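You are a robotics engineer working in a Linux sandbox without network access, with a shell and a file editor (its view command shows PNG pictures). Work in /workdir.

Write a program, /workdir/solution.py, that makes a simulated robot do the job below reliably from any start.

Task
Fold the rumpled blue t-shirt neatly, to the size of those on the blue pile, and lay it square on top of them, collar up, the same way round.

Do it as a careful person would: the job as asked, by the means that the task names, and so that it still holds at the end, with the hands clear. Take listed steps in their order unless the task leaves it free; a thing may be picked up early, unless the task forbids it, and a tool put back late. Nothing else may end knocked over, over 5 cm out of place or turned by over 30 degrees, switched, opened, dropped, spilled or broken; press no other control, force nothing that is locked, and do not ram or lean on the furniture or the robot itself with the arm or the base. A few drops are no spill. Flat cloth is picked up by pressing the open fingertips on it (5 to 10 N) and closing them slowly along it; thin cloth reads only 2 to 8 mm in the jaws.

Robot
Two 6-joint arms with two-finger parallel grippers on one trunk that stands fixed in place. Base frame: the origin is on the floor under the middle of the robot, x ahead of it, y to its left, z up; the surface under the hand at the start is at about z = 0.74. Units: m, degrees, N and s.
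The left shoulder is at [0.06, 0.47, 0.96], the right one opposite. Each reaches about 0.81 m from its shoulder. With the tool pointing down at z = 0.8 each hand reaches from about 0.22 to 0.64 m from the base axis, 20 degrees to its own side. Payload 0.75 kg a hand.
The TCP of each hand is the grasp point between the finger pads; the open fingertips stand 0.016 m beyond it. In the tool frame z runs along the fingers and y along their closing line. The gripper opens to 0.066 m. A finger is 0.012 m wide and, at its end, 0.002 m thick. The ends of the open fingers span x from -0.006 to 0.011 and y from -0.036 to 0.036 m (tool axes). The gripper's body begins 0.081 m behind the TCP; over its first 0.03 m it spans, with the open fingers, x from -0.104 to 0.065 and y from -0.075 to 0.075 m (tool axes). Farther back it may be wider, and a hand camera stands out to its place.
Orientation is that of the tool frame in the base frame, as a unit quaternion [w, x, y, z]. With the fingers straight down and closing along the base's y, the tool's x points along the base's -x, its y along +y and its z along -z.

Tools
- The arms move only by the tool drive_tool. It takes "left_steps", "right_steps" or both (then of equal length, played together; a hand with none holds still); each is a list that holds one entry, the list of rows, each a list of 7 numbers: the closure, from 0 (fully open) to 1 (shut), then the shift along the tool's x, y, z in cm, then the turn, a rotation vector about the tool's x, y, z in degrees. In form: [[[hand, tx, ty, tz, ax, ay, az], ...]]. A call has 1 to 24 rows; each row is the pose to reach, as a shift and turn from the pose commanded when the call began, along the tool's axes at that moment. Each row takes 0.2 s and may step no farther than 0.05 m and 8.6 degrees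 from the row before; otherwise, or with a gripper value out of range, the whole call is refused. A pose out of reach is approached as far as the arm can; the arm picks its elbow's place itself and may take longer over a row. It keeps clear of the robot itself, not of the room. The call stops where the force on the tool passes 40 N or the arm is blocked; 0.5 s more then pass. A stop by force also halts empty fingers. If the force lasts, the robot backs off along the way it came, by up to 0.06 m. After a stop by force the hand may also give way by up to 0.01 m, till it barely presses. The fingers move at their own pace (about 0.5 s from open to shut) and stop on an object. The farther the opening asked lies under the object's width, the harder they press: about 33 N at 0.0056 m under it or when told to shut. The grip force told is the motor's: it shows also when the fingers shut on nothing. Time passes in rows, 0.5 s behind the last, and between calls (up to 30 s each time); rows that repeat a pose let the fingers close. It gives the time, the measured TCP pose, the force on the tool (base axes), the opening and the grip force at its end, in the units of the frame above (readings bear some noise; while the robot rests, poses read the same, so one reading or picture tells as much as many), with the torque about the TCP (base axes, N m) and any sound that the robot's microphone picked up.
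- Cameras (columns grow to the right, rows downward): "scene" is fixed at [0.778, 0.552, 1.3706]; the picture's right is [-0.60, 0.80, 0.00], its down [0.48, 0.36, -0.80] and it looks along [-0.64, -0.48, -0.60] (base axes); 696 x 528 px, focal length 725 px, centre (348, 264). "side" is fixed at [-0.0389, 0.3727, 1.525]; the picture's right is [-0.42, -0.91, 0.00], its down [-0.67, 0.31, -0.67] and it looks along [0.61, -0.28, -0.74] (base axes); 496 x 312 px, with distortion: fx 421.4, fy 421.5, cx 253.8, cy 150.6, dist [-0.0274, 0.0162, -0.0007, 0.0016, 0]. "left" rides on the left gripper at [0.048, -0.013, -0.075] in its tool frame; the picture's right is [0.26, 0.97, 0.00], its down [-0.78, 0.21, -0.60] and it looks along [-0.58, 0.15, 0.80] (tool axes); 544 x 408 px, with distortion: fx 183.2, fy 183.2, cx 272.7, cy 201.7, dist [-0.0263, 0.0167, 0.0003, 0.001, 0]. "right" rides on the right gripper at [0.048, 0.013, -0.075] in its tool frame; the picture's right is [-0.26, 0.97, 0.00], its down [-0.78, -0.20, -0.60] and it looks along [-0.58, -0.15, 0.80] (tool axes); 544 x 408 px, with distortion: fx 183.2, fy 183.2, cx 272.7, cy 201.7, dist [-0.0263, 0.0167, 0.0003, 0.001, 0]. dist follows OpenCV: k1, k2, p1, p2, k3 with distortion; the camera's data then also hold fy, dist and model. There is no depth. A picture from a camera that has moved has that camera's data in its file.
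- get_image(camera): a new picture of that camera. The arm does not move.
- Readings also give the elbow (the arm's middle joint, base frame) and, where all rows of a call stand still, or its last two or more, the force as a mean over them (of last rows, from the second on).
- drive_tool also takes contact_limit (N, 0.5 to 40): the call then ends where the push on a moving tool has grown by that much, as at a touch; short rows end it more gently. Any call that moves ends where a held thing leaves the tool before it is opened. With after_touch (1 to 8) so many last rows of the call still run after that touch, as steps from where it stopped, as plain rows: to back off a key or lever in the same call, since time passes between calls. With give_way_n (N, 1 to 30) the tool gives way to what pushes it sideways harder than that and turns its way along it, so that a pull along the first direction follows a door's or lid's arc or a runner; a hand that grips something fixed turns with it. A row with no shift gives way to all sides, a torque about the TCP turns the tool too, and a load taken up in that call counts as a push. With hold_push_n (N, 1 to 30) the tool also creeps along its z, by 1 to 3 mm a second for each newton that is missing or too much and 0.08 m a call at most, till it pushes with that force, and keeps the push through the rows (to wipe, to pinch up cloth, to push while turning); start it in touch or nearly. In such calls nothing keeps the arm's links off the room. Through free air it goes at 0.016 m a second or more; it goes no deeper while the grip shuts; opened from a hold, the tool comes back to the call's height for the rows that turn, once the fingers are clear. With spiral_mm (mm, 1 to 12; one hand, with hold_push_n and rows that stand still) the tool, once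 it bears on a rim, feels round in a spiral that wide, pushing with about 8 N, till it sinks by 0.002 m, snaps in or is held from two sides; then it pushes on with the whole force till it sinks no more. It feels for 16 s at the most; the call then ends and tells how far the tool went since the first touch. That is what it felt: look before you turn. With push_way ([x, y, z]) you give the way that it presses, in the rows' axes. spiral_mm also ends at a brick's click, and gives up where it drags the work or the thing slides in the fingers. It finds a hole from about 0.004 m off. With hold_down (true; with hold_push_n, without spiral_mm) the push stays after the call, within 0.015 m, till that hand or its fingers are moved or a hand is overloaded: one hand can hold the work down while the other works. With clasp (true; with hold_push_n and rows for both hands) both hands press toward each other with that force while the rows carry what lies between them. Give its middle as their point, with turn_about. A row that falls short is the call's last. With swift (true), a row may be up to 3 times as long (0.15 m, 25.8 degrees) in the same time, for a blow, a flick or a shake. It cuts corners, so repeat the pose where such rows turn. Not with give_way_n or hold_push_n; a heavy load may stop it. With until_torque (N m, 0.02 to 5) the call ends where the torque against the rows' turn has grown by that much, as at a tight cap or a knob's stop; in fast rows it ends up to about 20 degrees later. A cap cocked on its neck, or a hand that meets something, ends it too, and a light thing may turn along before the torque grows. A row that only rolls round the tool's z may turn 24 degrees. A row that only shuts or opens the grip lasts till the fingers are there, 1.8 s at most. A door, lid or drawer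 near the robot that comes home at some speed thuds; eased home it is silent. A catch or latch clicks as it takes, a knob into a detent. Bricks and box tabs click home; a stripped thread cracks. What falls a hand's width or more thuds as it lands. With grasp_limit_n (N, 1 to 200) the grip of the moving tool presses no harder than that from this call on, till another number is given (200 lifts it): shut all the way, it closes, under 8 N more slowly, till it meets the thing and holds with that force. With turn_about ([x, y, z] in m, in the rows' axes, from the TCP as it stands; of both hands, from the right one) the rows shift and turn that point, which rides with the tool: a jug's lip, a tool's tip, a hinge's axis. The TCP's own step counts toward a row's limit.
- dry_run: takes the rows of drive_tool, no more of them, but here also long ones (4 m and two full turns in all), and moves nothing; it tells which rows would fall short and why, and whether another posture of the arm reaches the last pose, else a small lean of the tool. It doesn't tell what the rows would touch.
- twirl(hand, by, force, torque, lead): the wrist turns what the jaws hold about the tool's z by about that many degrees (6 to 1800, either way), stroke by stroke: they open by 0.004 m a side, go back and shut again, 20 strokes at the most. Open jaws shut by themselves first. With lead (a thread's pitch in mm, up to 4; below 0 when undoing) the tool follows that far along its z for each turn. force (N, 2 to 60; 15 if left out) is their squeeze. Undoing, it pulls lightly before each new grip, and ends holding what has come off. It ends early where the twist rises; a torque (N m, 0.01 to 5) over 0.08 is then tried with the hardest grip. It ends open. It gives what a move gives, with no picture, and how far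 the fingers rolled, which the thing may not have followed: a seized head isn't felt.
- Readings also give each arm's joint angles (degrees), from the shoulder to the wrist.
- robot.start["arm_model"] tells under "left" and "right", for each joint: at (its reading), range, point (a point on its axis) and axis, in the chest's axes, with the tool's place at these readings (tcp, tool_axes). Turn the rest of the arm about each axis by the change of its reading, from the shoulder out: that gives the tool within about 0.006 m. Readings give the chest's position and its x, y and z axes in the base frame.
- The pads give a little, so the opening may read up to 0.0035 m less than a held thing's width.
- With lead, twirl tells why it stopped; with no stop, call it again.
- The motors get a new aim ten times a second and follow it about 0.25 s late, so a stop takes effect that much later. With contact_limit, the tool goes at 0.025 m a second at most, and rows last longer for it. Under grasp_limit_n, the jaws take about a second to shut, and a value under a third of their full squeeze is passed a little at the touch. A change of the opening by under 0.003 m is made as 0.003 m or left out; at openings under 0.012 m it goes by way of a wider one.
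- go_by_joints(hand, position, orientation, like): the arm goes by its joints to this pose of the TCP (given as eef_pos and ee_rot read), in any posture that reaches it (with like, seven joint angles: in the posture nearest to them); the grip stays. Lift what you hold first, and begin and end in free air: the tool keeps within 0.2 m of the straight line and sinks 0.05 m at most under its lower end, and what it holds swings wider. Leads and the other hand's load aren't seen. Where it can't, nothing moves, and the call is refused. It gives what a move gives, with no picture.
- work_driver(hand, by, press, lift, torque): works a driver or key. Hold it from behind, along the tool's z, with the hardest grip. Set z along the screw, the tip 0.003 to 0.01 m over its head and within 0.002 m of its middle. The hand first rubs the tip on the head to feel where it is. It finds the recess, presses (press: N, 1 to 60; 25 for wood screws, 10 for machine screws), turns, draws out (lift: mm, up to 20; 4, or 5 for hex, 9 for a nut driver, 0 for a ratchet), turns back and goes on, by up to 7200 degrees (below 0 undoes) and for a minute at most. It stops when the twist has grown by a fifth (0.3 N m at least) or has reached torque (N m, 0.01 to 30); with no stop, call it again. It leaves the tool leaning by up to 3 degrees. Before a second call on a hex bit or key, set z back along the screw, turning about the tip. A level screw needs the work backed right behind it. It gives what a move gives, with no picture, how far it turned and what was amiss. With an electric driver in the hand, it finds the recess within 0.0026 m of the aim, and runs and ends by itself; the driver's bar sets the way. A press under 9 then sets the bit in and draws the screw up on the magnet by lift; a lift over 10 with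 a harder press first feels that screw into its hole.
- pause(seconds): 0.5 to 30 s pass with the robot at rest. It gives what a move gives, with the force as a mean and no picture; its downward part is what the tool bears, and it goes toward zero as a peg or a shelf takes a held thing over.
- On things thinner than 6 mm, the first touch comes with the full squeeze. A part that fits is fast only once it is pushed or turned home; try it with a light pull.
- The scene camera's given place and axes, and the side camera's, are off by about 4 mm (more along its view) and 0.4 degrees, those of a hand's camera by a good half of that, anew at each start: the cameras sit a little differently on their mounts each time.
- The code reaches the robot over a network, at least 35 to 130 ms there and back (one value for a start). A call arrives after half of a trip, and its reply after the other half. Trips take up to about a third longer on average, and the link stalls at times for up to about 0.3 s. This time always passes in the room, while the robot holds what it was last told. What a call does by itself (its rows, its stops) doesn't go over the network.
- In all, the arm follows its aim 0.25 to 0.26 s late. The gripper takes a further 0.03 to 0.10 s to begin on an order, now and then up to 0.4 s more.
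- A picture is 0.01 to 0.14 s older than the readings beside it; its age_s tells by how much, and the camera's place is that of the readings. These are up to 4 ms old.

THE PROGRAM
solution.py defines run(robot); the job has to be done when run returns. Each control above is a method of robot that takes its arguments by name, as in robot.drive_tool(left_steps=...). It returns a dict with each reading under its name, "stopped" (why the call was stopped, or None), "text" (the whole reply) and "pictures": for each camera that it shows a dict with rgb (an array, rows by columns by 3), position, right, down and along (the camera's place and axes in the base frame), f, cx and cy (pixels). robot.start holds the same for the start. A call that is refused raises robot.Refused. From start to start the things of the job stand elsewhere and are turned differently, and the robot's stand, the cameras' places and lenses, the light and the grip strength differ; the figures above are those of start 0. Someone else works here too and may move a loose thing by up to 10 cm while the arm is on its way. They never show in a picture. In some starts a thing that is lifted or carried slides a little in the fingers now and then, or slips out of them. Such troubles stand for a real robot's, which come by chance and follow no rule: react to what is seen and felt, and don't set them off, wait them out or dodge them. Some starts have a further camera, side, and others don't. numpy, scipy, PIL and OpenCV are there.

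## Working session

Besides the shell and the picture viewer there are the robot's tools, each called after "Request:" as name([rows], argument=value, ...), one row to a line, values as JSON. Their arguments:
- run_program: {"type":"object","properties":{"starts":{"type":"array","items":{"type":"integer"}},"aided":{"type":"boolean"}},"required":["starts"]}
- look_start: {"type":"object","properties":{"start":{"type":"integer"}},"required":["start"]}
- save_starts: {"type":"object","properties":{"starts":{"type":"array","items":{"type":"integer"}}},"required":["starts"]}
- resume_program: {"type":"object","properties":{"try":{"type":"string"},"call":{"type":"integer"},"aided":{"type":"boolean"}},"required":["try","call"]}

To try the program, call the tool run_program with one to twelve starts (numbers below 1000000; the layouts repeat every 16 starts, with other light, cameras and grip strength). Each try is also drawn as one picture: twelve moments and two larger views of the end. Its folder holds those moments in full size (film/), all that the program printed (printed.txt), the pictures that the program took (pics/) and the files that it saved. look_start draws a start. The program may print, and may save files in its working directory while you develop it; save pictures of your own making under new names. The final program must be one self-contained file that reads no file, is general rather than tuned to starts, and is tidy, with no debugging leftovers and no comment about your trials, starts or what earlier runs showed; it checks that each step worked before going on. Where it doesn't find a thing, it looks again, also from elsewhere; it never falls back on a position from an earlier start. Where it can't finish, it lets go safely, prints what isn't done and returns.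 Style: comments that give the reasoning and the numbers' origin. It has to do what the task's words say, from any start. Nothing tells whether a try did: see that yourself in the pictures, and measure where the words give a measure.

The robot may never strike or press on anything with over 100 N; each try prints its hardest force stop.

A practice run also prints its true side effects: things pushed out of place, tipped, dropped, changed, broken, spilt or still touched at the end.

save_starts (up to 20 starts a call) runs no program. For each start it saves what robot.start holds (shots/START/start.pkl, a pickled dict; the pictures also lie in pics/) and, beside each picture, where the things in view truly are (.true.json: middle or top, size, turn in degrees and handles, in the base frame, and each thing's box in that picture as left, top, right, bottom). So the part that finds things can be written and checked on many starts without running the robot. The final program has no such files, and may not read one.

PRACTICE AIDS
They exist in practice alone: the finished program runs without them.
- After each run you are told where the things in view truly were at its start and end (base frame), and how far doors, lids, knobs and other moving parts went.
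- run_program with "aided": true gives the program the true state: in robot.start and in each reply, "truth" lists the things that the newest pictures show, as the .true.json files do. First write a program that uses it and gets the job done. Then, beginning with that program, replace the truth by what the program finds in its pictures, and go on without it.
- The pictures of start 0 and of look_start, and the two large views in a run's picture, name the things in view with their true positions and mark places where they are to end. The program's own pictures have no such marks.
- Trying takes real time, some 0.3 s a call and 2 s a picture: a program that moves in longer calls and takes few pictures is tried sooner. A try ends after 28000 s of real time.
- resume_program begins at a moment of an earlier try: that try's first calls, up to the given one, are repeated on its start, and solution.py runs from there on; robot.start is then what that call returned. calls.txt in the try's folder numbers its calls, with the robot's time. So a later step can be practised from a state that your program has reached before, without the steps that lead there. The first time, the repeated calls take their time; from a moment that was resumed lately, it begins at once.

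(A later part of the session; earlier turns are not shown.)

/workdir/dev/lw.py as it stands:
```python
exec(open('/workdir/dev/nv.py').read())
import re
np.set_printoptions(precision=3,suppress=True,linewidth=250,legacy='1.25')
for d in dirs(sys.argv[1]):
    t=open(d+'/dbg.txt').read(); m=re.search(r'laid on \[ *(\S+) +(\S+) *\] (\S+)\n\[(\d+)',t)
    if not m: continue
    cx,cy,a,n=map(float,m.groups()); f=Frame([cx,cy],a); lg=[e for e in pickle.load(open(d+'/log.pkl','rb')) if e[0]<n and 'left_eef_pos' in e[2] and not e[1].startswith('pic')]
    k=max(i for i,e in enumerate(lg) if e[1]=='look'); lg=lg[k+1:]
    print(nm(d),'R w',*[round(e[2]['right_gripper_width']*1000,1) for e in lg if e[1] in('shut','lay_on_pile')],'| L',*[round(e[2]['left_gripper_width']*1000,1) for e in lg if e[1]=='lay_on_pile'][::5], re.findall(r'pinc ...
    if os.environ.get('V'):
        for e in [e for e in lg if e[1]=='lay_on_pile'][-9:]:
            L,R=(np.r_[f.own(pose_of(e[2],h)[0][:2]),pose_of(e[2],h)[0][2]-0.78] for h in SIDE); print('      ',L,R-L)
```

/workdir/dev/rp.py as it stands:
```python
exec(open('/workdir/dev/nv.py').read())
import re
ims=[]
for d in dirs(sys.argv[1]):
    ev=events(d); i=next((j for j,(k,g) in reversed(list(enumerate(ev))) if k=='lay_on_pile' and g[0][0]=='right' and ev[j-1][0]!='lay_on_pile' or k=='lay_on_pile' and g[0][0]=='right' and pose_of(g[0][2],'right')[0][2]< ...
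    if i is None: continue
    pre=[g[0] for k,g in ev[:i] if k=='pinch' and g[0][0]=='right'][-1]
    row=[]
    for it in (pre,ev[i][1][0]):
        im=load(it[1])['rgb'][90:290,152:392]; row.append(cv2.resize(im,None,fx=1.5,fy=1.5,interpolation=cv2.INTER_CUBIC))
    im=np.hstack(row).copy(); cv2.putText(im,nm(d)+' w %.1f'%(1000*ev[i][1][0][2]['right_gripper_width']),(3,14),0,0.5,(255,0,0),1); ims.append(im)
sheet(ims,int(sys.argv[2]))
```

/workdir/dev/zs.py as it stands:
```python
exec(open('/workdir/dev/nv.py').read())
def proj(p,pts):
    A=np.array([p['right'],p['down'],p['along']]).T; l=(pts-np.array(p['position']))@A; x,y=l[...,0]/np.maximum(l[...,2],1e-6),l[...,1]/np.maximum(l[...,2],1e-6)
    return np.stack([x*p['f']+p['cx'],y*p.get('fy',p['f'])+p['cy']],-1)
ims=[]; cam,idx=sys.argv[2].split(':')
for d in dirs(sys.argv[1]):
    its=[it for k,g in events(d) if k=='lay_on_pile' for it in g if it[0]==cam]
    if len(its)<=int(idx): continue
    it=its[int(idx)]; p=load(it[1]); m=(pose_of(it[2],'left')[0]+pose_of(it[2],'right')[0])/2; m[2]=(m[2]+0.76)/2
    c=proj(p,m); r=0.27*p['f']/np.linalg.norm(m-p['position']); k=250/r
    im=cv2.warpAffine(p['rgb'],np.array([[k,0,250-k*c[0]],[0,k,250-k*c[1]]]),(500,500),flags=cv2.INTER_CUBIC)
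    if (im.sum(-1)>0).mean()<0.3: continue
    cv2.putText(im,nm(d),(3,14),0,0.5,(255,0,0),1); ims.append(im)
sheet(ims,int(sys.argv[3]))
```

Request:
run_program(starts=[512,513,514,515,517,518,520,522,523,524,525,526], aided=true)

```text
start 512: the program ran to its end; ended at 330 s after 225 calls; force stops 0; side effects: none; picture: runs/019_start512/film.png
truly, at the start (base frame, m): blue t-shirt middle [0.421, 0.17, 0.758], its own corners (two of the hem, then the upper outer ends) [[0.475, 0.498, 0.742], [0.5, 0.479, 0.742], [0.412, -0.069, 0.741], [0.47, -0.061, 0.761]], the middle of its top edge [0.34, 0.13, 0.741], 31% lying open; folded blue t-shirt middle [0.462, -0.291, 0.769], turned -89.0 degrees; folded blue t-shirt middle [0.48, -0.298, 0.749], turned -91.0 degrees
truly, at the end (base frame, m): blue t-shirt middle [0.434, -0.274, 0.797], its own corners (two of the hem, then the upper outer ends) [[0.568, -0.315, 0.781], [0.588, -0.308, 0.781], [0.454, -0.227, 0.799], [0.481, -0.31, 0.78]], the middle of its top edge [0.6, -0.313, 0.786], 26% lying open; folded blue t-shirt middle [0.466, -0.298, 0.769], turned -87.0 degrees; folded blue t-shirt middle [0.485, -0.294, 0.749], turned -89.0 degrees
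Not done with the shirt: it lies off the middle

start 513: the program ran to its end; ended at 390 s after 254 calls; force stops 0; side effects: none; picture: runs/019_start513/film.png
truly, at the start (base frame, m): blue t-shirt middle [0.511, 0.127, 0.758], its own corners (two of the hem, then the upper outer ends) [[0.61, 0.444, 0.742], [0.633, 0.422, 0.742], [0.469, -0.108, 0.741], [0.527, -0.109, 0.761]], the middle of its top edge [0.426, 0.099, 0.741], 31% lying open; folded blue t-shirt middle [0.512, -0.341, 0.769], turned -89.0 degrees; folded blue t-shirt middle [0.53, -0.348, 0.749], turned -91.0 degrees
truly, at the end (base frame, m): blue t-shirt middle [0.506, -0.36, 0.791], its own corners (two of the hem, then the upper outer ends) [[0.647, -0.282, 0.781], [0.641, -0.412, 0.788], [0.549, -0.331, 0.79], [0.523, -0.394, 0.78]], the middle of its top edge [0.678, -0.353, 0.791], 28% lying open; folded blue t-shirt middle [0.515, -0.355, 0.769], turned -92.0 degrees; folded blue t-shirt middle [0.52, -0.359, 0.749], turned -93.0 degrees
Setback: the shirt does not lie where it was seen
The shirt lies folded on the pile.

start 514: the program ran to its end; ended at 299 s after 199 calls; force stops 0; side effects: none; picture: runs/019_start514/film.png
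truly, at the start (base frame, m): blue t-shirt middle [0.435, 0.129, 0.758], its own corners (two of the hem, then the upper outer ends) [[0.487, 0.457, 0.742], [0.513, 0.439, 0.742], [0.427, -0.11, 0.741], [0.485, -0.102, 0.761]], the middle of its top edge [0.354, 0.089, 0.741], 31% lying open; folded blue t-shirt middle [0.462, -0.291, 0.769], turned -89.0 degrees
truly, at the end (base frame, m): blue t-shirt middle [0.379, -0.282, 0.796], its own corners (two of the hem, then the upper outer ends) [[0.387, -0.358, 0.781], [0.283, -0.299, 0.786], [0.475, -0.289, 0.8], [0.474, -0.338, 0.78]], the middle of its top edge [0.605, -0.28, 0.781], 31% lying open; folded blue t-shirt middle [0.449, -0.298, 0.769], turned -89.0 degrees; folded blue t-shirt middle [0.468, -0.298, 0.749], turned -90.0 degrees
Not done with the shirt: it sticks out over the pile

start 515: the program ran to its end; ended at 339 s after 228 calls; force stops 0; side effects: none; picture: runs/019_start515/film.png
truly, at the start (base frame, m): blue t-shirt middle [0.518, 0.148, 0.758], its own corners (two of the hem, then the upper outer ends) [[0.508, 0.48, 0.742], [0.536, 0.467, 0.742], [0.555, -0.088, 0.741], [0.61, -0.07, 0.761]], the middle of its top edge [0.446, 0.094, 0.741], 31% lying open; folded blue t-shirt middle [0.462, -0.291, 0.769], turned -89.0 degrees; folded blue t-shirt middle [0.48, -0.298, 0.749], turned -91.0 degrees
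truly, at the end (base frame, m): blue t-shirt middle [0.442, -0.293, 0.791], its own corners (two of the hem, then the upper outer ends) [[0.59, -0.201, 0.781], [0.599, -0.306, 0.781], [0.492, -0.262, 0.79], [0.469, -0.329, 0.78]], the middle of its top edge [0.607, -0.269, 0.789], 28% lying open; folded blue t-shirt middle [0.459, -0.285, 0.769], turned -85.0 degrees; folded blue t-shirt middle [0.482, -0.28, 0.749], turned -87.0 degrees
The shirt lies folded on the pile.

start 517: the program ran to its end; ended at 301 s after 202 calls; force stops 0; side effects: none; picture: runs/019_start517/film.png
truly, at the start (base frame, m): blue t-shirt middle [0.469, 0.175, 0.758], its own corners (two of the hem, then the upper outer ends) [[0.458, 0.507, 0.742], [0.487, 0.494, 0.742], [0.507, -0.061, 0.741], [0.562, -0.042, 0.761]], the middle of its top edge [0.397, 0.121, 0.741], 31% lying open; folded blue t-shirt middle [0.462, -0.341, 0.769], turned -89.0 degrees; folded blue t-shirt middle [0.48, -0.348, 0.749], turned -91.0 degrees
truly, at the end (base frame, m): blue t-shirt middle [0.407, -0.38, 0.796], its own corners (two of the hem, then the upper outer ends) [[0.326, -0.518, 0.778], [0.267, -0.291, 0.763], [0.521, -0.36, 0.793], [0.475, -0.421, 0.78]], the middle of its top edge [0.612, -0.416, 0.781], 32% lying open; folded blue t-shirt middle [0.441, -0.381, 0.769], turned -96.0 degrees; folded blue t-shirt middle [0.459, -0.391, 0.749], turned -98.0 degrees
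Setback: the pile has not slid to its place
Setback: the pile has not slid to its place
Not done with the shirt: it sticks out over the pile
Not done: the pile is not back in its place.

start 518: the program ran to its end; ended at 348 s after 219 calls; force stops 0; side effects: none; picture: runs/019_start518/film.png
truly, at the start (base frame, m): blue t-shirt middle [0.425, 0.115, 0.758], its own corners (two of the hem, then the upper outer ends) [[0.472, 0.444, 0.742], [0.498, 0.426, 0.742], [0.421, -0.124, 0.741], [0.478, -0.115, 0.761]], the middle of its top edge [0.345, 0.074, 0.741], 31% lying open; folded blue t-shirt middle [0.462, -0.341, 0.769], turned -89.0 degrees; folded blue t-shirt middle [0.48, -0.348, 0.749], turned -91.0 degrees
truly, at the end (base frame, m): blue t-shirt middle [0.447, -0.333, 0.79], its own corners (two of the hem, then the upper outer ends) [[0.6, -0.317, 0.781], [0.624, -0.451, 0.781], [0.489, -0.327, 0.787], [0.479, -0.376, 0.78]], the middle of its top edge [0.606, -0.315, 0.792], 29% lying open; folded blue t-shirt middle [0.478, -0.339, 0.769], turned -91.0 degrees; folded blue t-shirt middle [0.497, -0.343, 0.749], turned -94.0 degrees
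Not done with the shirt: it lies off the middle; it sticks out over the pile

start 520: the program ran to its end; ended at 340 s after 233 calls; force stops 0; side effects: none; picture: runs/019_start520/film.png
truly, at the start (base frame, m): blue t-shirt middle [0.431, 0.142, 0.758], its own corners (two of the hem, then the upper outer ends) [[0.456, 0.474, 0.742], [0.483, 0.457, 0.742], [0.443, -0.096, 0.741], [0.5, -0.084, 0.761]], the middle of its top edge [0.354, 0.096, 0.741], 31% lying open; folded blue t-shirt middle [0.462, -0.341, 0.769], turned -89.0 degrees; folded blue t-shirt middle [0.48, -0.348, 0.749], turned -91.0 degrees
truly, at the end (base frame, m): blue t-shirt middle [0.399, -0.357, 0.796], its own corners (two of the hem, then the upper outer ends) [[0.292, -0.45, 0.783], [0.274, -0.328, 0.773], [0.458, -0.295, 0.805], [0.524, -0.374, 0.78]], the middle of its top edge [0.589, -0.388, 0.781], 27% lying open; folded blue t-shirt middle [0.459, -0.341, 0.769], turned -89.0 degrees; folded blue t-shirt middle [0.477, -0.343, 0.749], turned -91.0 degrees
Not done with the shirt: it sticks out over the pile

start 522: the program ran to its end; ended at 416 s after 258 calls; force stops 0; side effects: none; picture: runs/019_start522/film.png
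truly, at the start (base frame, m): blue t-shirt middle [0.526, 0.106, 0.758], its own corners (two of the hem, then the upper outer ends) [[0.571, 0.436, 0.742], [0.597, 0.417, 0.742], [0.524, -0.133, 0.741], [0.581, -0.124, 0.761]], the middle of its top edge [0.446, 0.064, 0.741], 31% lying open; folded blue t-shirt middle [0.512, -0.341, 0.769], turned -89.0 degrees; folded blue t-shirt middle [0.53, -0.348, 0.749], turned -91.0 degrees
truly, at the end (base frame, m): blue t-shirt middle [0.503, -0.373, 0.794], its own corners (two of the hem, then the upper outer ends) [[0.614, -0.405, 0.781], [0.672, -0.414, 0.781], [0.526, -0.35, 0.789], [0.555, -0.411, 0.782]], the middle of its top edge [0.681, -0.358, 0.783], 28% lying open; folded blue t-shirt middle [0.523, -0.374, 0.769], turned -88.0 degrees; folded blue t-shirt middle [0.535, -0.38, 0.749], turned -93.0 degrees
Not done with the shirt: it sticks out over the pile

start 523: the program ran to its end; ended at 353 s after 244 calls; force stops 0; side effects: none; picture: runs/019_start523/film.png
truly, at the start (base frame, m): blue t-shirt middle [0.498, 0.093, 0.758], its own corners (two of the hem, then the upper outer ends) [[0.537, 0.423, 0.742], [0.563, 0.406, 0.742], [0.5, -0.146, 0.741], [0.557, -0.136, 0.761]], the middle of its top edge [0.419, 0.05, 0.741], 31% lying open; folded blue t-shirt middle [0.462, -0.341, 0.769], turned -89.0 degrees; folded blue t-shirt middle [0.48, -0.348, 0.749], turned -91.0 degrees
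truly, at the end (base frame, m): blue t-shirt middle [0.439, -0.362, 0.792], its own corners (two of the hem, then the upper outer ends) [[0.608, -0.327, 0.781], [0.585, -0.438, 0.791], [0.489, -0.423, 0.796], [0.479, -0.407, 0.78]], the middle of its top edge [0.602, -0.342, 0.788], 27% lying open; folded blue t-shirt middle [0.465, -0.368, 0.769], turned -94.0 degrees; folded blue t-shirt middle [0.479, -0.367, 0.749], turned -97.0 degrees
Not done with the shirt: it lies off the middle

start 524: the program ran to its end; ended at 428 s after 275 calls; force stops 0; side effects: none; picture: runs/019_start524/film.png
truly, at the start (base frame, m): blue t-shirt middle [0.527, 0.095, 0.758], its own corners (two of the hem, then the upper outer ends) [[0.636, 0.409, 0.742], [0.658, 0.386, 0.742], [0.478, -0.139, 0.741], [0.536, -0.141, 0.761]], the middle of its top edge [0.441, 0.07, 0.741], 31% lying open; folded blue t-shirt middle [0.512, -0.341, 0.769], turned -89.0 degrees; folded blue t-shirt middle [0.53, -0.348, 0.749], turned -91.0 degrees
truly, at the end (base frame, m): blue t-shirt middle [0.546, -0.356, 0.794], its own corners (two of the hem, then the upper outer ends) [[0.7, -0.375, 0.781], [0.688, -0.413, 0.784], [0.49, -0.319, 0.806], [0.644, -0.392, 0.78]], the middle of its top edge [0.688, -0.403, 0.803], 27% lying open; folded blue t-shirt middle [0.519, -0.353, 0.769], turned -88.0 degrees; folded blue t-shirt middle [0.532, -0.356, 0.749], turned -91.0 degrees
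Not done with the shirt: it lies off the middle; it lies askew; it sticks out over the pile

start 525: the program ran to its end; ended at 307 s after 207 calls; force stops 0; side effects: none; picture: runs/019_start525/film.png
truly, at the start (base frame, m): blue t-shirt middle [0.513, 0.12, 0.758], its own corners (two of the hem, then the upper outer ends) [[0.514, 0.453, 0.742], [0.542, 0.438, 0.742], [0.542, -0.117, 0.741], [0.598, -0.101, 0.761]], the middle of its top edge [0.44, 0.068, 0.741], 31% lying open; folded blue t-shirt middle [0.512, -0.341, 0.769], turned -89.0 degrees; folded blue t-shirt middle [0.53, -0.348, 0.749], turned -91.0 degrees
truly, at the end (base frame, m): blue t-shirt middle [0.446, -0.353, 0.795], its own corners (two of the hem, then the upper outer ends) [[0.372, -0.489, 0.783], [0.32, -0.28, 0.745], [0.564, -0.347, 0.787], [0.488, -0.391, 0.78]], the middle of its top edge [0.643, -0.363, 0.781], 29% lying open; folded blue t-shirt middle [0.496, -0.355, 0.769], turned -94.0 degrees; folded blue t-shirt middle [0.51, -0.357, 0.749], turned -95.0 degrees
Not done with the shirt: it sticks out over the pile

start 526: the program ran to its end; ended at 337 s after 215 calls; force stops 0; side effects: none; picture: runs/019_start526/film.png
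truly, at the start (base frame, m): blue t-shirt middle [0.515, 0.119, 0.758], its own corners (two of the hem, then the upper outer ends) [[0.574, 0.446, 0.742], [0.599, 0.427, 0.742], [0.502, -0.119, 0.741], [0.56, -0.113, 0.761]], the middle of its top edge [0.434, 0.081, 0.741], 31% lying open; folded blue t-shirt middle [0.512, -0.341, 0.769], turned -89.0 degrees; folded blue t-shirt middle [0.53, -0.348, 0.749], turned -91.0 degrees
truly, at the end (base frame, m): blue t-shirt middle [0.438, -0.326, 0.793], its own corners (two of the hem, then the upper outer ends) [[0.451, -0.416, 0.781], [0.394, -0.312, 0.794], [0.516, -0.345, 0.786], [0.502, -0.391, 0.78]], the middle of its top edge [0.662, -0.361, 0.781], 30% lying open; folded blue t-shirt middle [0.525, -0.349, 0.769], turned -96.0 degrees; folded blue t-shirt middle [0.533, -0.357, 0.749], turned -99.0 degrees
Not done with the shirt: it sticks out over the pile
```

```bash
cd /workdir; python dev/stk.py 019 4; O=dev/v2.png python dev/t7.py 019 5 | cut -c1-230
```

```text
019 s512 0.28 L 0.325 hem 0.014 hangs 2 | pile [ 0.435 -0.335] -73 true-mine [ 0.005 -0.005] -0.8 | neck [ 0.134 -0.023] corners [-0.171 -0.103] [ 0.129 -0.126] [0.18  0.084] [-0.145  0.144] 0.837
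019 s513 0.262 L 0.324 hem 0.038 hangs 2 | pile [ 0.453 -0.317] -81 true-mine [-0.    -0.002] -1.7 | neck [0.159 0.007] corners [-0.148 -0.147] [ 0.122 -0.146] [0.121 0.142] [-0.176  0.13 ] 0.824
019 s514 0.276 L 0.344 hem 0.027 hangs 1 | pile [ 0.438 -0.33 ] -76 true-mine [-0.001 -0.003] 0.2 | neck [0.157 0.013] corners [-0.159 -0.128] [ 0.131 -0.138] [0.138 0.149] [-0.223  0.135] 0.85
019 s515 0.261 L 0.338 hem 0.027 hangs 2 | pile [ 0.43  -0.322] -81 true-mine [0.002 0.003] 0.2 | neck [ 0.151 -0.001] corners [-0.16  -0.148] [ 0.143 -0.139] [0.13  0.145] [-0.17   0.133] 0.829
019 s517 0.283 L 0.348 hem 0.011 hangs 1 | pile [ 0.429 -0.322] -80 true-mine [-0.006  0.   ] -0.3 | neck [ 0.173 -0.019] corners [-0.2   -0.156] [ 0.134 -0.163] [0.153 0.122] [-0.222  0.112] 0.847
019 s518 0.267 L 0.338 hem 0.031 hangs 1 | pile [ 0.432 -0.301] -77 true-mine [ 0.009 -0.003] -0.5 | neck [0.131 0.017] corners [-0.166 -0.143] [ 0.148 -0.131] [0.139 0.144] [-0.191  0.141] 0.822
019 s520 0.256 L 0.318 hem 0.069 hangs 2 | pile [ 0.434 -0.322] -76 true-mine [0.    0.004] 0.6 | neck [ 0.126 -0.051] corners [-0.206 -0.148] [ 0.126 -0.114] [0.133 0.102] [-0.258  0.047] 0.839
019 s522 0.298 L 0.345 hem 0.018 hangs 1 | pile [ 0.448 -0.307] -83 true-mine [-0.002  0.006] 0.1 | neck [0.153 0.003] corners [-0.158 -0.147] [ 0.156 -0.118] [0.132 0.148] [-0.146  0.136] 0.842
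019 s523 0.246 L 0.332 hem 0.053 hangs 2 | pile [ 0.432 -0.297] -81 true-mine [ 0.008 -0.001] -0.7 | neck [0.137 0.033] corners [-0.167 -0.136] [ 0.108 -0.121] [0.151 0.111] [-0.18  0.14] 0.828
019 s524 0.306 L 0.33 hem 0.039 hangs 2 | pile [ 0.453 -0.294] -80 true-mine [-0.003  0.011] -0.7 | neck [ 0.162 -0.06 ] corners [-0.157 -0.125] [ 0.163 -0.135] [0.206 0.1  ] [-0.125  0.109] 0.827
019 s525 0.264 L 0.339 hem 0.032 hangs 1 | pile [ 0.459 -0.307] -75 true-mine [-0.002  0.001] -1.4 | neck [ 0.147 -0.001] corners [-0.211 -0.151] [ 0.113 -0.151] [0.132 0.115] [-0.229  0.094] 0.843
019 s526 0.261 L 0.326 hem 0.05 hangs 1 | pile [ 0.453 -0.294] -80 true-mine [0.001 0.008] -0.3 | neck [ 0.136 -0.003] corners [-0.159 -0.147] [ 0.11  -0.158] [0.111 0.142] [-0.236  0.13 ] 0.848
019 s512
   -24.5 0.912 print [0.332 0.01 ] collar [0.332 0.034] 6.875 skew 6.347 misfit mm 2.145 hem 0.02 foot [-0.002, -0.001, 0.001, 0.001, -0.004] | true [ 0.335 -0.007] hem [0.334 0.237] [ 0.29  -0.225] False 0.7
   -26.5 0.861 print [0.321 0.   ] collar [0.325 0.024] 6.875 skew 5.563 misfit mm 3.096 hem 0.014 foot [0.0, 0.002, -0.0, -0.0, -0.001] | true [ 0.32  -0.021] hem [0.338 0.23 ] [ 0.289 -0.224] False 0.6
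019 s513
   -26.0 0.914 print [0.338 0.004] collar [0.352 0.01 ] 0.859 skew 1.283 misfit mm 1.857 hem -0.001 foot [-0.001, -0.001, 0.001, -0.002, -0.001] | true [0.352 0.014] hem [0.327 0.229] [ 0.312 -0.231] False 0.7
   -23.5 0.908 print [ 0.324 -0.004] collar [0.328 0.02 ] 6.875 skew 5.163 misfit mm 1.877 hem 0.02 foot [0.004, -0.001, 0.001, 0.0, -0.002] | true [ 0.345 -0.002] hem [0.336 0.225] [ 0.323 -0.251] False 0.7
   -24.0 0.911 print [ 0.324 -0.003] collar [ 0.324 -0.003] 0.0 skew -0.221 misfit mm 2.076 hem 0.038 foot [0.003, -0.002, 0.001, 0.001, -0.001] | true [0.345 0.001] hem [0.333 0.228] [ 0.325 -0.248] True 0.7
019 s514
   -26.0 0.933 print [0.342 0.004] collar [ 0.344 -0.005] -2.578 skew -1.706 misfit mm 2.006 hem 0.027 foot [0.001, -0.0, -0.002, -0.0, 0.004] | true [0.353 0.004] hem [0.337 0.222] [ 0.332 -0.249] True 0.6
019 s515
   -27.0 0.952 print [0.346 0.009] collar [0.352 0.012] 0.859 skew 1.387 misfit mm 2.097 hem 0.007 foot [0.0, -0.0, 0.001, -0.001, 0.0] | true [0.356 0.012] hem [0.333 0.22 ] [ 0.315 -0.238] False 0.7
   -24.5 0.936 print [0.336 0.008] collar [ 0.338 -0.001] -2.578 skew -1.408 misfit mm 1.605 hem 0.027 foot [0.003, -0.001, -0.0, 0.001, 0.003] | true [0.344 0.002] hem [0.34  0.212] [ 0.322 -0.239] True 0.6
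019 s517
   -25.0 0.96 print [0.346 0.007] collar [0.348 0.007] 0.0 skew 0.535 misfit mm 2.085 hem 0.011 foot [-0.001, -0.002, -0.001, -0.0, -0.001] | true [0.347 0.009] hem [0.337 0.23 ] [ 0.315 -0.214] True 0.6
019 s518
   -25.0 0.9 print [0.338 0.001] collar [ 0.338 -0.002] -0.859 skew -0.615 misfit mm 1.708 hem 0.031 foot [-0.004, 0.002, -0.0, 0.001, -0.005] | true [ 0.338 -0.006] hem [0.319 0.254] [ 0.329 -0.227] True 0.7
019 s520
   -23.5 0.905 print [0.34  0.015] collar [0.34  0.033] 5.157 skew 5.372 misfit mm 2.838 hem 0.018 foot [-0.004, 0.002, -0.001, 0.001, -0.003] | true [0.335 0.003] hem [0.321 0.247] [ 0.336 -0.201] False 0.6
   -22.5 0.909 print [0.32  0.008] collar [0.318 0.008] 0.0 skew 0.734 misfit mm 3.678 hem 0.069 foot [-0.003, 0.001, 0.0, 0.001, -0.007] | true [ 0.324 -0.014] hem [0.333 0.274] [ 0.327 -0.203] True 0.6
019 s522
   -21.0 0.794 print [0.345 0.016] collar [ 0.345 -0.011] -3.438 skew -2.666 misfit mm 2.313 hem 0.018 foot [-0.004, -0.001, 0.007, -0.008, -0.02] | true [ 0.344 -0.012] hem [0.31  0.264] [ 0.324 -0.204] True 0.6
019 s523
   -25.0 0.952 print [0.348 0.009] collar [0.352 0.012] 0.0 skew 0.936 misfit mm 1.75 hem 0.002 foot [0.001, 0.002, -0.002, -0.002, 0.002] | true [0.353 0.008] hem [0.328 0.216] [ 0.318 -0.226] False 0.6
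   -24.5 0.938 print [0.33  0.002] collar [ 0.332 -0.019] -6.016 skew -4.669 misfit mm 0.772 hem 0.053 foot [-0.001, 0.002, 0.001, 0.001, -0.0] | true [ 0.338 -0.004] hem [0.337 0.224] [ 0.343 -0.224] False 0.6
019 s524
   -23.0 0.763 print [0.356 0.016] collar [ 0.358 -0.011] 3.438 skew 0.839 misfit mm 4.116 hem 0.003 foot [-0.007, -0.006, 0.008, -0.003, 0.004] | true [ 0.355 -0.008] hem [0.295 0.249] [ 0.321 -0.21 ] False 0.5
   -20.0 0.788 print [0.33  0.012] collar [0.33  0.012] 0.0 skew 1.068 misfit mm 6.98 hem 0.039 foot [-0.008, -0.001, 0.006, -0.013, -0.02] | true [ 0.321 -0.027] hem [0.304 0.299] [ 0.288 -0.117] False 0.6
019 s525
   -25.5 0.935 print [0.339 0.016] collar [0.339 0.016] 0.0 skew 1.375 misfit mm 1.508 hem 0.032 foot [0.005, 0.001, -0.002, 0.001, 0.0] | true [0.342 0.013] hem [0.339 0.227] [ 0.324 -0.222] True 0.6
019 s526
   -25.0 0.92 print [0.33  0.008] collar [0.326 0.008] 0.0 skew 0.681 misfit mm 1.145 hem 0.05 foot [0.003, -0.0, 0.0, 0.002, -0.002] | true [0.339 0.01 ] hem [0.34  0.232] [ 0.35  -0.235] True 0.6
```

View /workdir/dev/v.png

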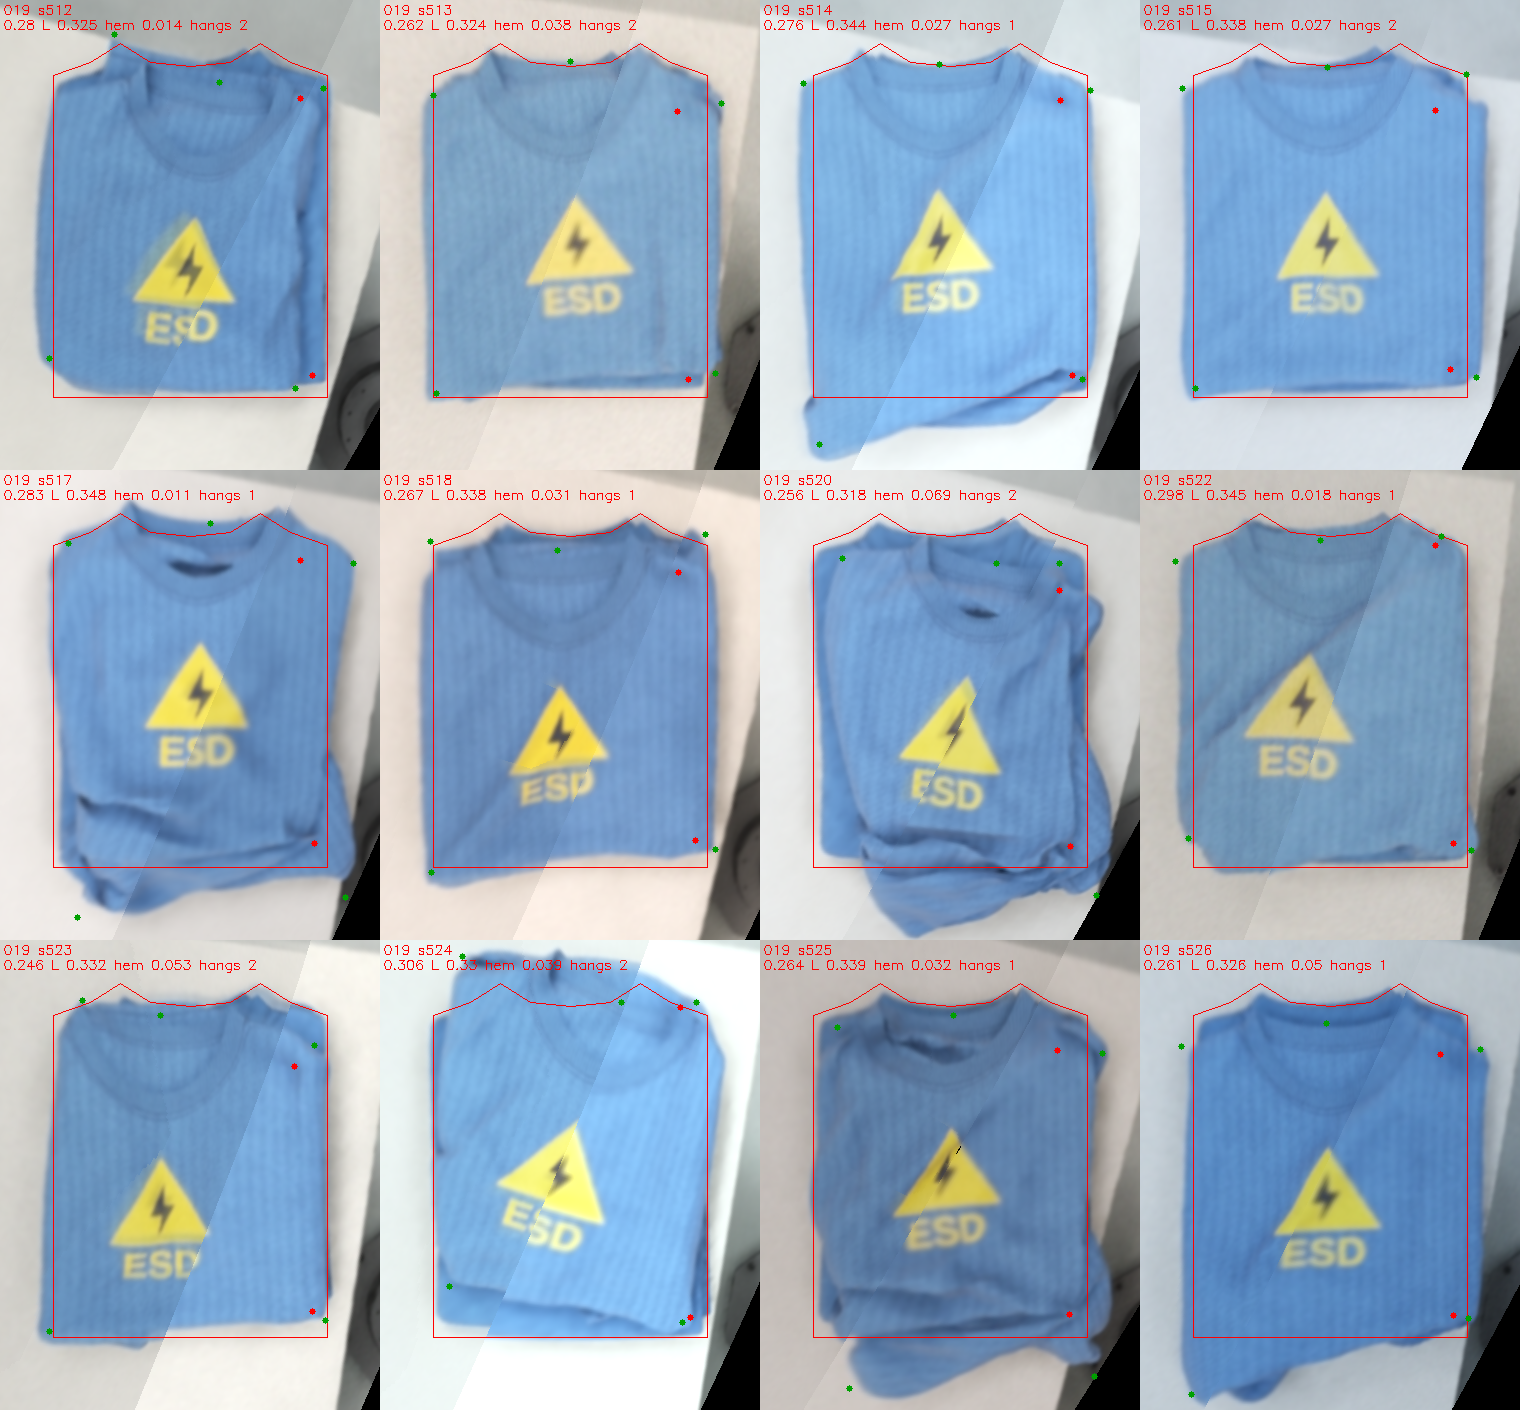

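View /workdir/dev/v2.png

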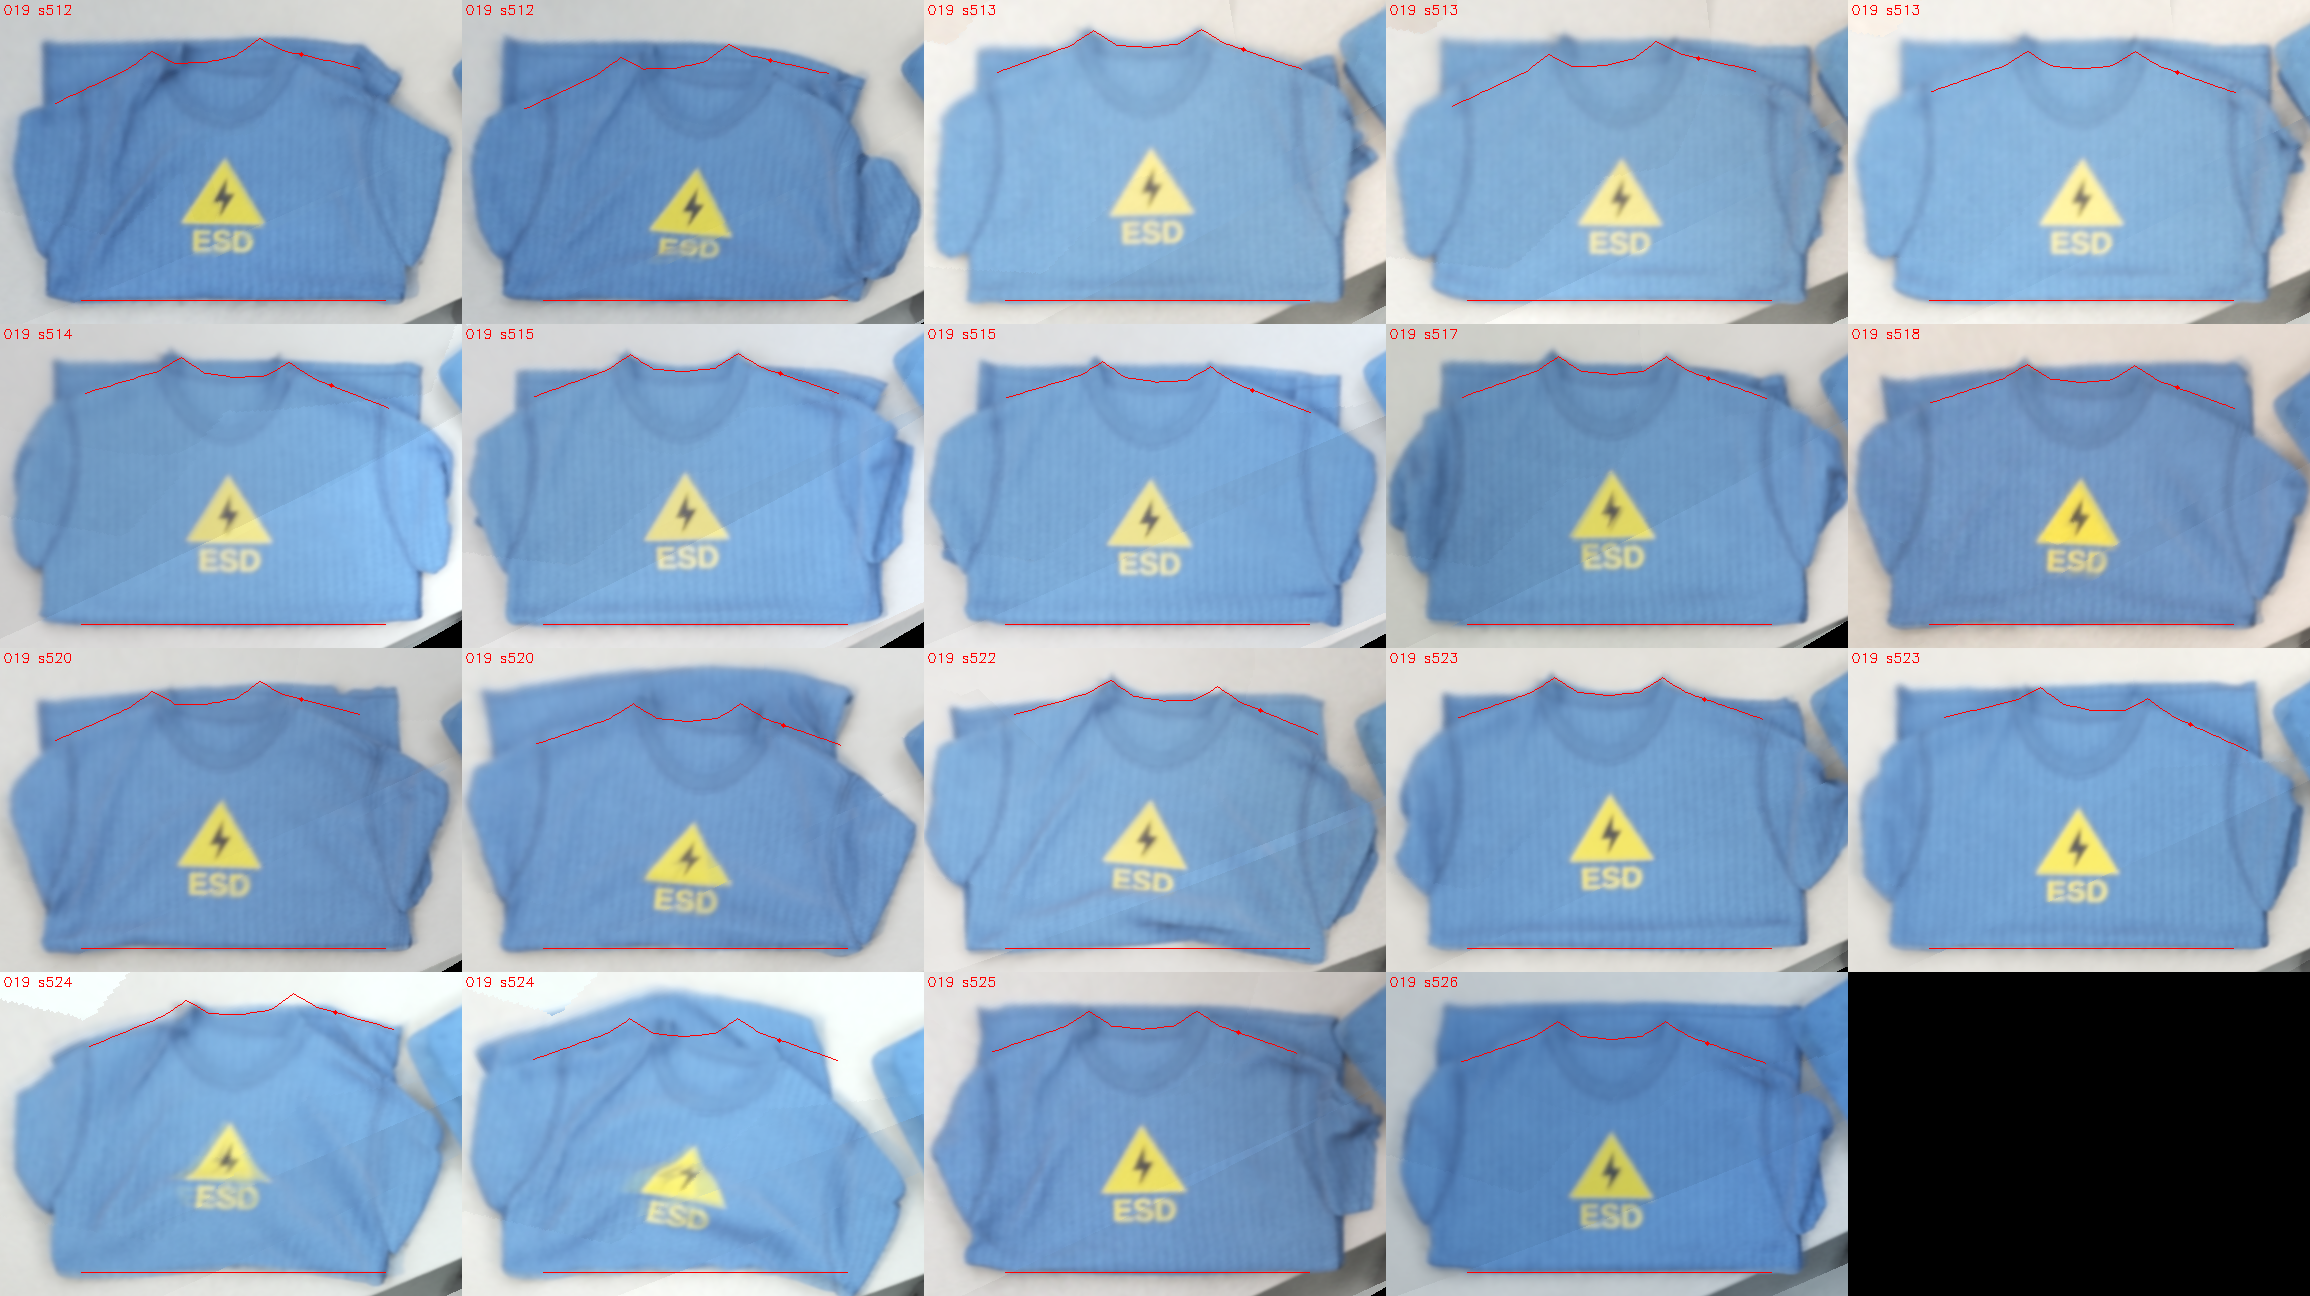

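```bash
cd /workdir && python dev/rp.py 019 3; python dev/lw.py 018,019; O=dev/v2.png python dev/zs.py 019 side:0 4
```

```text
018 s400 R w 4.4 4.4 4.2 4.1 4.1 4.1 4.1 4.1 4.1 4.1 4.1 4.1 4.1 4.1 4.1 4.1 | L 4.6 4.4 4.2 [ 0.006 -0.   ] [ 0.006 -0.006]
018 s401 R w 3.6 3.6 3.6 3.6 3.6 3.6 3.6 3.6 3.6 3.6 3.6 3.6 3.6 3.6 3.6 3.6 | L 4.8 3.4 3.1 [-0.004 -0.002] [ 0.004 -0.   ]
018 s402 R w 3.0 3.0 3.0 3.0 3.0 3.0 3.0 3.0 3.0 3.0 3.0 3.0 3.0 3.0 3.0 3.0 | L 2.2 2.2 2.1 [ 0.006 -0.   ] [ 0.008 -0.004]
018 s403 R w 2.1 2.1 2.1 2.1 2.1 2.1 2.1 2.1 2.1 2.1 2.1 2.1 2.1 2.1 2.1 2.1 | L 3.3 3.3 3.0 [-0.004 -0.004] [ 0.01  -0.004]
018 s404 R w 6.2 6.2 6.0 6.0 6.0 4.7 4.7 4.7 4.7 4.7 4.7 4.7 4.7 4.7 4.7 4.7 | L 3.9 3.6 3.6 [-0.008  0.004] [ 0.012 -0.004]
018 s405 R w 4.4 4.4 3.1 3.1 3.1 2.7 2.7 2.7 2.7 2.7 2.7 2.7 2.7 2.7 2.7 2.7 2.7 | L 4.8 4.8 3.4 [-0.002 -0.   ] [-0.    -0.006]
018 s407 R w 5.6 5.5 5.0 5.0 5.0 5.0 4.8 4.8 4.8 4.8 4.8 4.8 4.8 4.8 4.8 4.8 | L 1.9 1.8 1.8 [-0.     0.006] [ 0.004 -0.002]
018 s409 R w 3.4 3.4 3.4 3.4 3.4 3.4 3.4 3.4 3.4 3.4 3.4 3.4 3.4 3.4 3.4 3.4 | L 5.1 4.8 4.8 [-0.004 -0.   ] [-0.002 -0.   ]
018 s410 R w 3.5 3.5 3.5 3.5 3.5 3.5 3.2 3.2 3.2 3.5 3.5 3.5 3.2 3.5 3.5 3.5 | L 3.2 2.9 2.9 [ 0.018 -0.012] [ 0.016 -0.006]
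018 s413 R w 4.4 4.4 4.4 4.4 4.4 4.4 4.4 4.4 4.4 4.4 4.4 4.4 4.4 4.4 4.4 4.4 4.4 | L 4.4 4.4 4.4 [-0.004  0.004] [ 0.004 -0.002]
018 s414 R w 3.8 3.8 3.6 3.6 3.6 3.5 3.6 3.6 3.6 3.6 3.6 3.6 3.6 3.6 3.5 3.5 3.5 | L 5.0 4.9 3.1 [ 0.004 -0.002] [ 0.008 -0.   ]
018 s415 R w 3.3 3.3 3.3 3.3 3.3 3.3 3.1 3.1 3.1 3.1 3.1 3.1 3.1 3.3 3.3 3.1 | L 4.2 4.2 3.7 [-0.     0.006] [-0.002 -0.002]
019 s512 R w 3.3 3.3 3.0 3.0 3.0 3.0 3.0 3.0 3.0 3.0 3.0 3.0 3.0 3.0 3.0 3.0 | L 1.7 1.7 1.7 [-0.   -0.01] [ 0.008 -0.002]
019 s513 R w 8.7 8.7 8.4 8.0 5.7 5.3 5.3 5.3 5.3 5.3 5.3 5.3 5.3 5.3 5.7 5.7 5.7 | L 3.4 3.4 3.4 [-0.004 -0.   ] [ 0.004 -0.004]
019 s514 R w 2.7 2.7 2.7 2.7 2.7 2.7 2.7 2.7 2.7 2.7 2.7 2.7 2.7 2.7 2.7 2.7 | L 4.3 4.3 3.9 [0.002 0.002] [ 0.006 -0.002]
019 s515 R w 4.7 4.7 4.7 4.7 4.7 4.6 4.6 4.6 4.6 4.6 4.6 4.6 4.6 4.6 4.6 4.6 4.6 | L 5.5 4.9 4.9 [-0.01   0.002] [ 0.006 -0.004]
019 s517 R w 3.1 3.1 3.1 3.1 3.1 2.9 2.9 2.9 2.9 3.1 3.1 3.1 3.1 3.1 3.1 3.1 3.1 | L 1.9 2.0 1.9 [-0.002  0.01 ] [ 0.004 -0.004]
019 s518 R w 4.8 4.8 4.8 4.8 4.8 4.8 4.8 4.8 4.8 4.8 4.8 4.8 4.8 4.8 4.8 4.8 4.8 | L 4.6 4.8 3.2 [-0.008 -0.   ] [-0.    -0.004]
019 s520 R w 54.8 29.8 3.4 3.2 2.9 2.9 2.9 2.9 2.7 2.7 2.7 2.7 2.7 2.9 2.9 2.9 2.9 2.9 2.9 | L 2.1 2.1 2.1 [0.022 0.03 ] [ 0.014 -0.008]
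019 s522 R w 2.8 2.8 2.8 2.8 2.8 2.8 2.8 2.8 2.8 2.8 2.8 2.8 2.8 2.8 2.8 2.8 2.8 | L 3.2 3.2 3.2 [ 0.008 -0.006] [ 0.006 -0.004]
019 s523 R w 4.3 4.3 4.2 4.2 4.2 4.2 4.2 4.2 4.2 4.2 4.2 4.2 4.2 4.2 4.2 4.2 4.2 | L 3.5 3.4 3.4 [-0.012  0.006] [ 0.006 -0.004]
019 s524 R w 4.2 4.2 4.2 4.2 4.2 4.2 4.2 4.2 4.0 4.0 4.2 4.2 4.2 4.2 4.2 4.2 4.2 4.2 | L 2.0 1.4 1.6 [ 0.016 -0.008] [-0.   -0.01]
019 s525 R w 7.7 7.7 3.1 3.1 3.1 3.1 2.9 2.9 2.9 2.9 2.9 2.9 2.9 2.9 2.9 2.9 | L 2.2 2.2 2.2 [-0.014  0.008] [ 0.006 -0.002]
019 s526 R w 2.9 2.9 2.9 2.9 2.9 2.9 2.9 2.9 2.9 2.9 2.9 2.9 2.9 2.9 2.9 2.9 | L 3.4 3.2 3.0 [ 0.002 -0.002] [ 0.012 -0.004]
```

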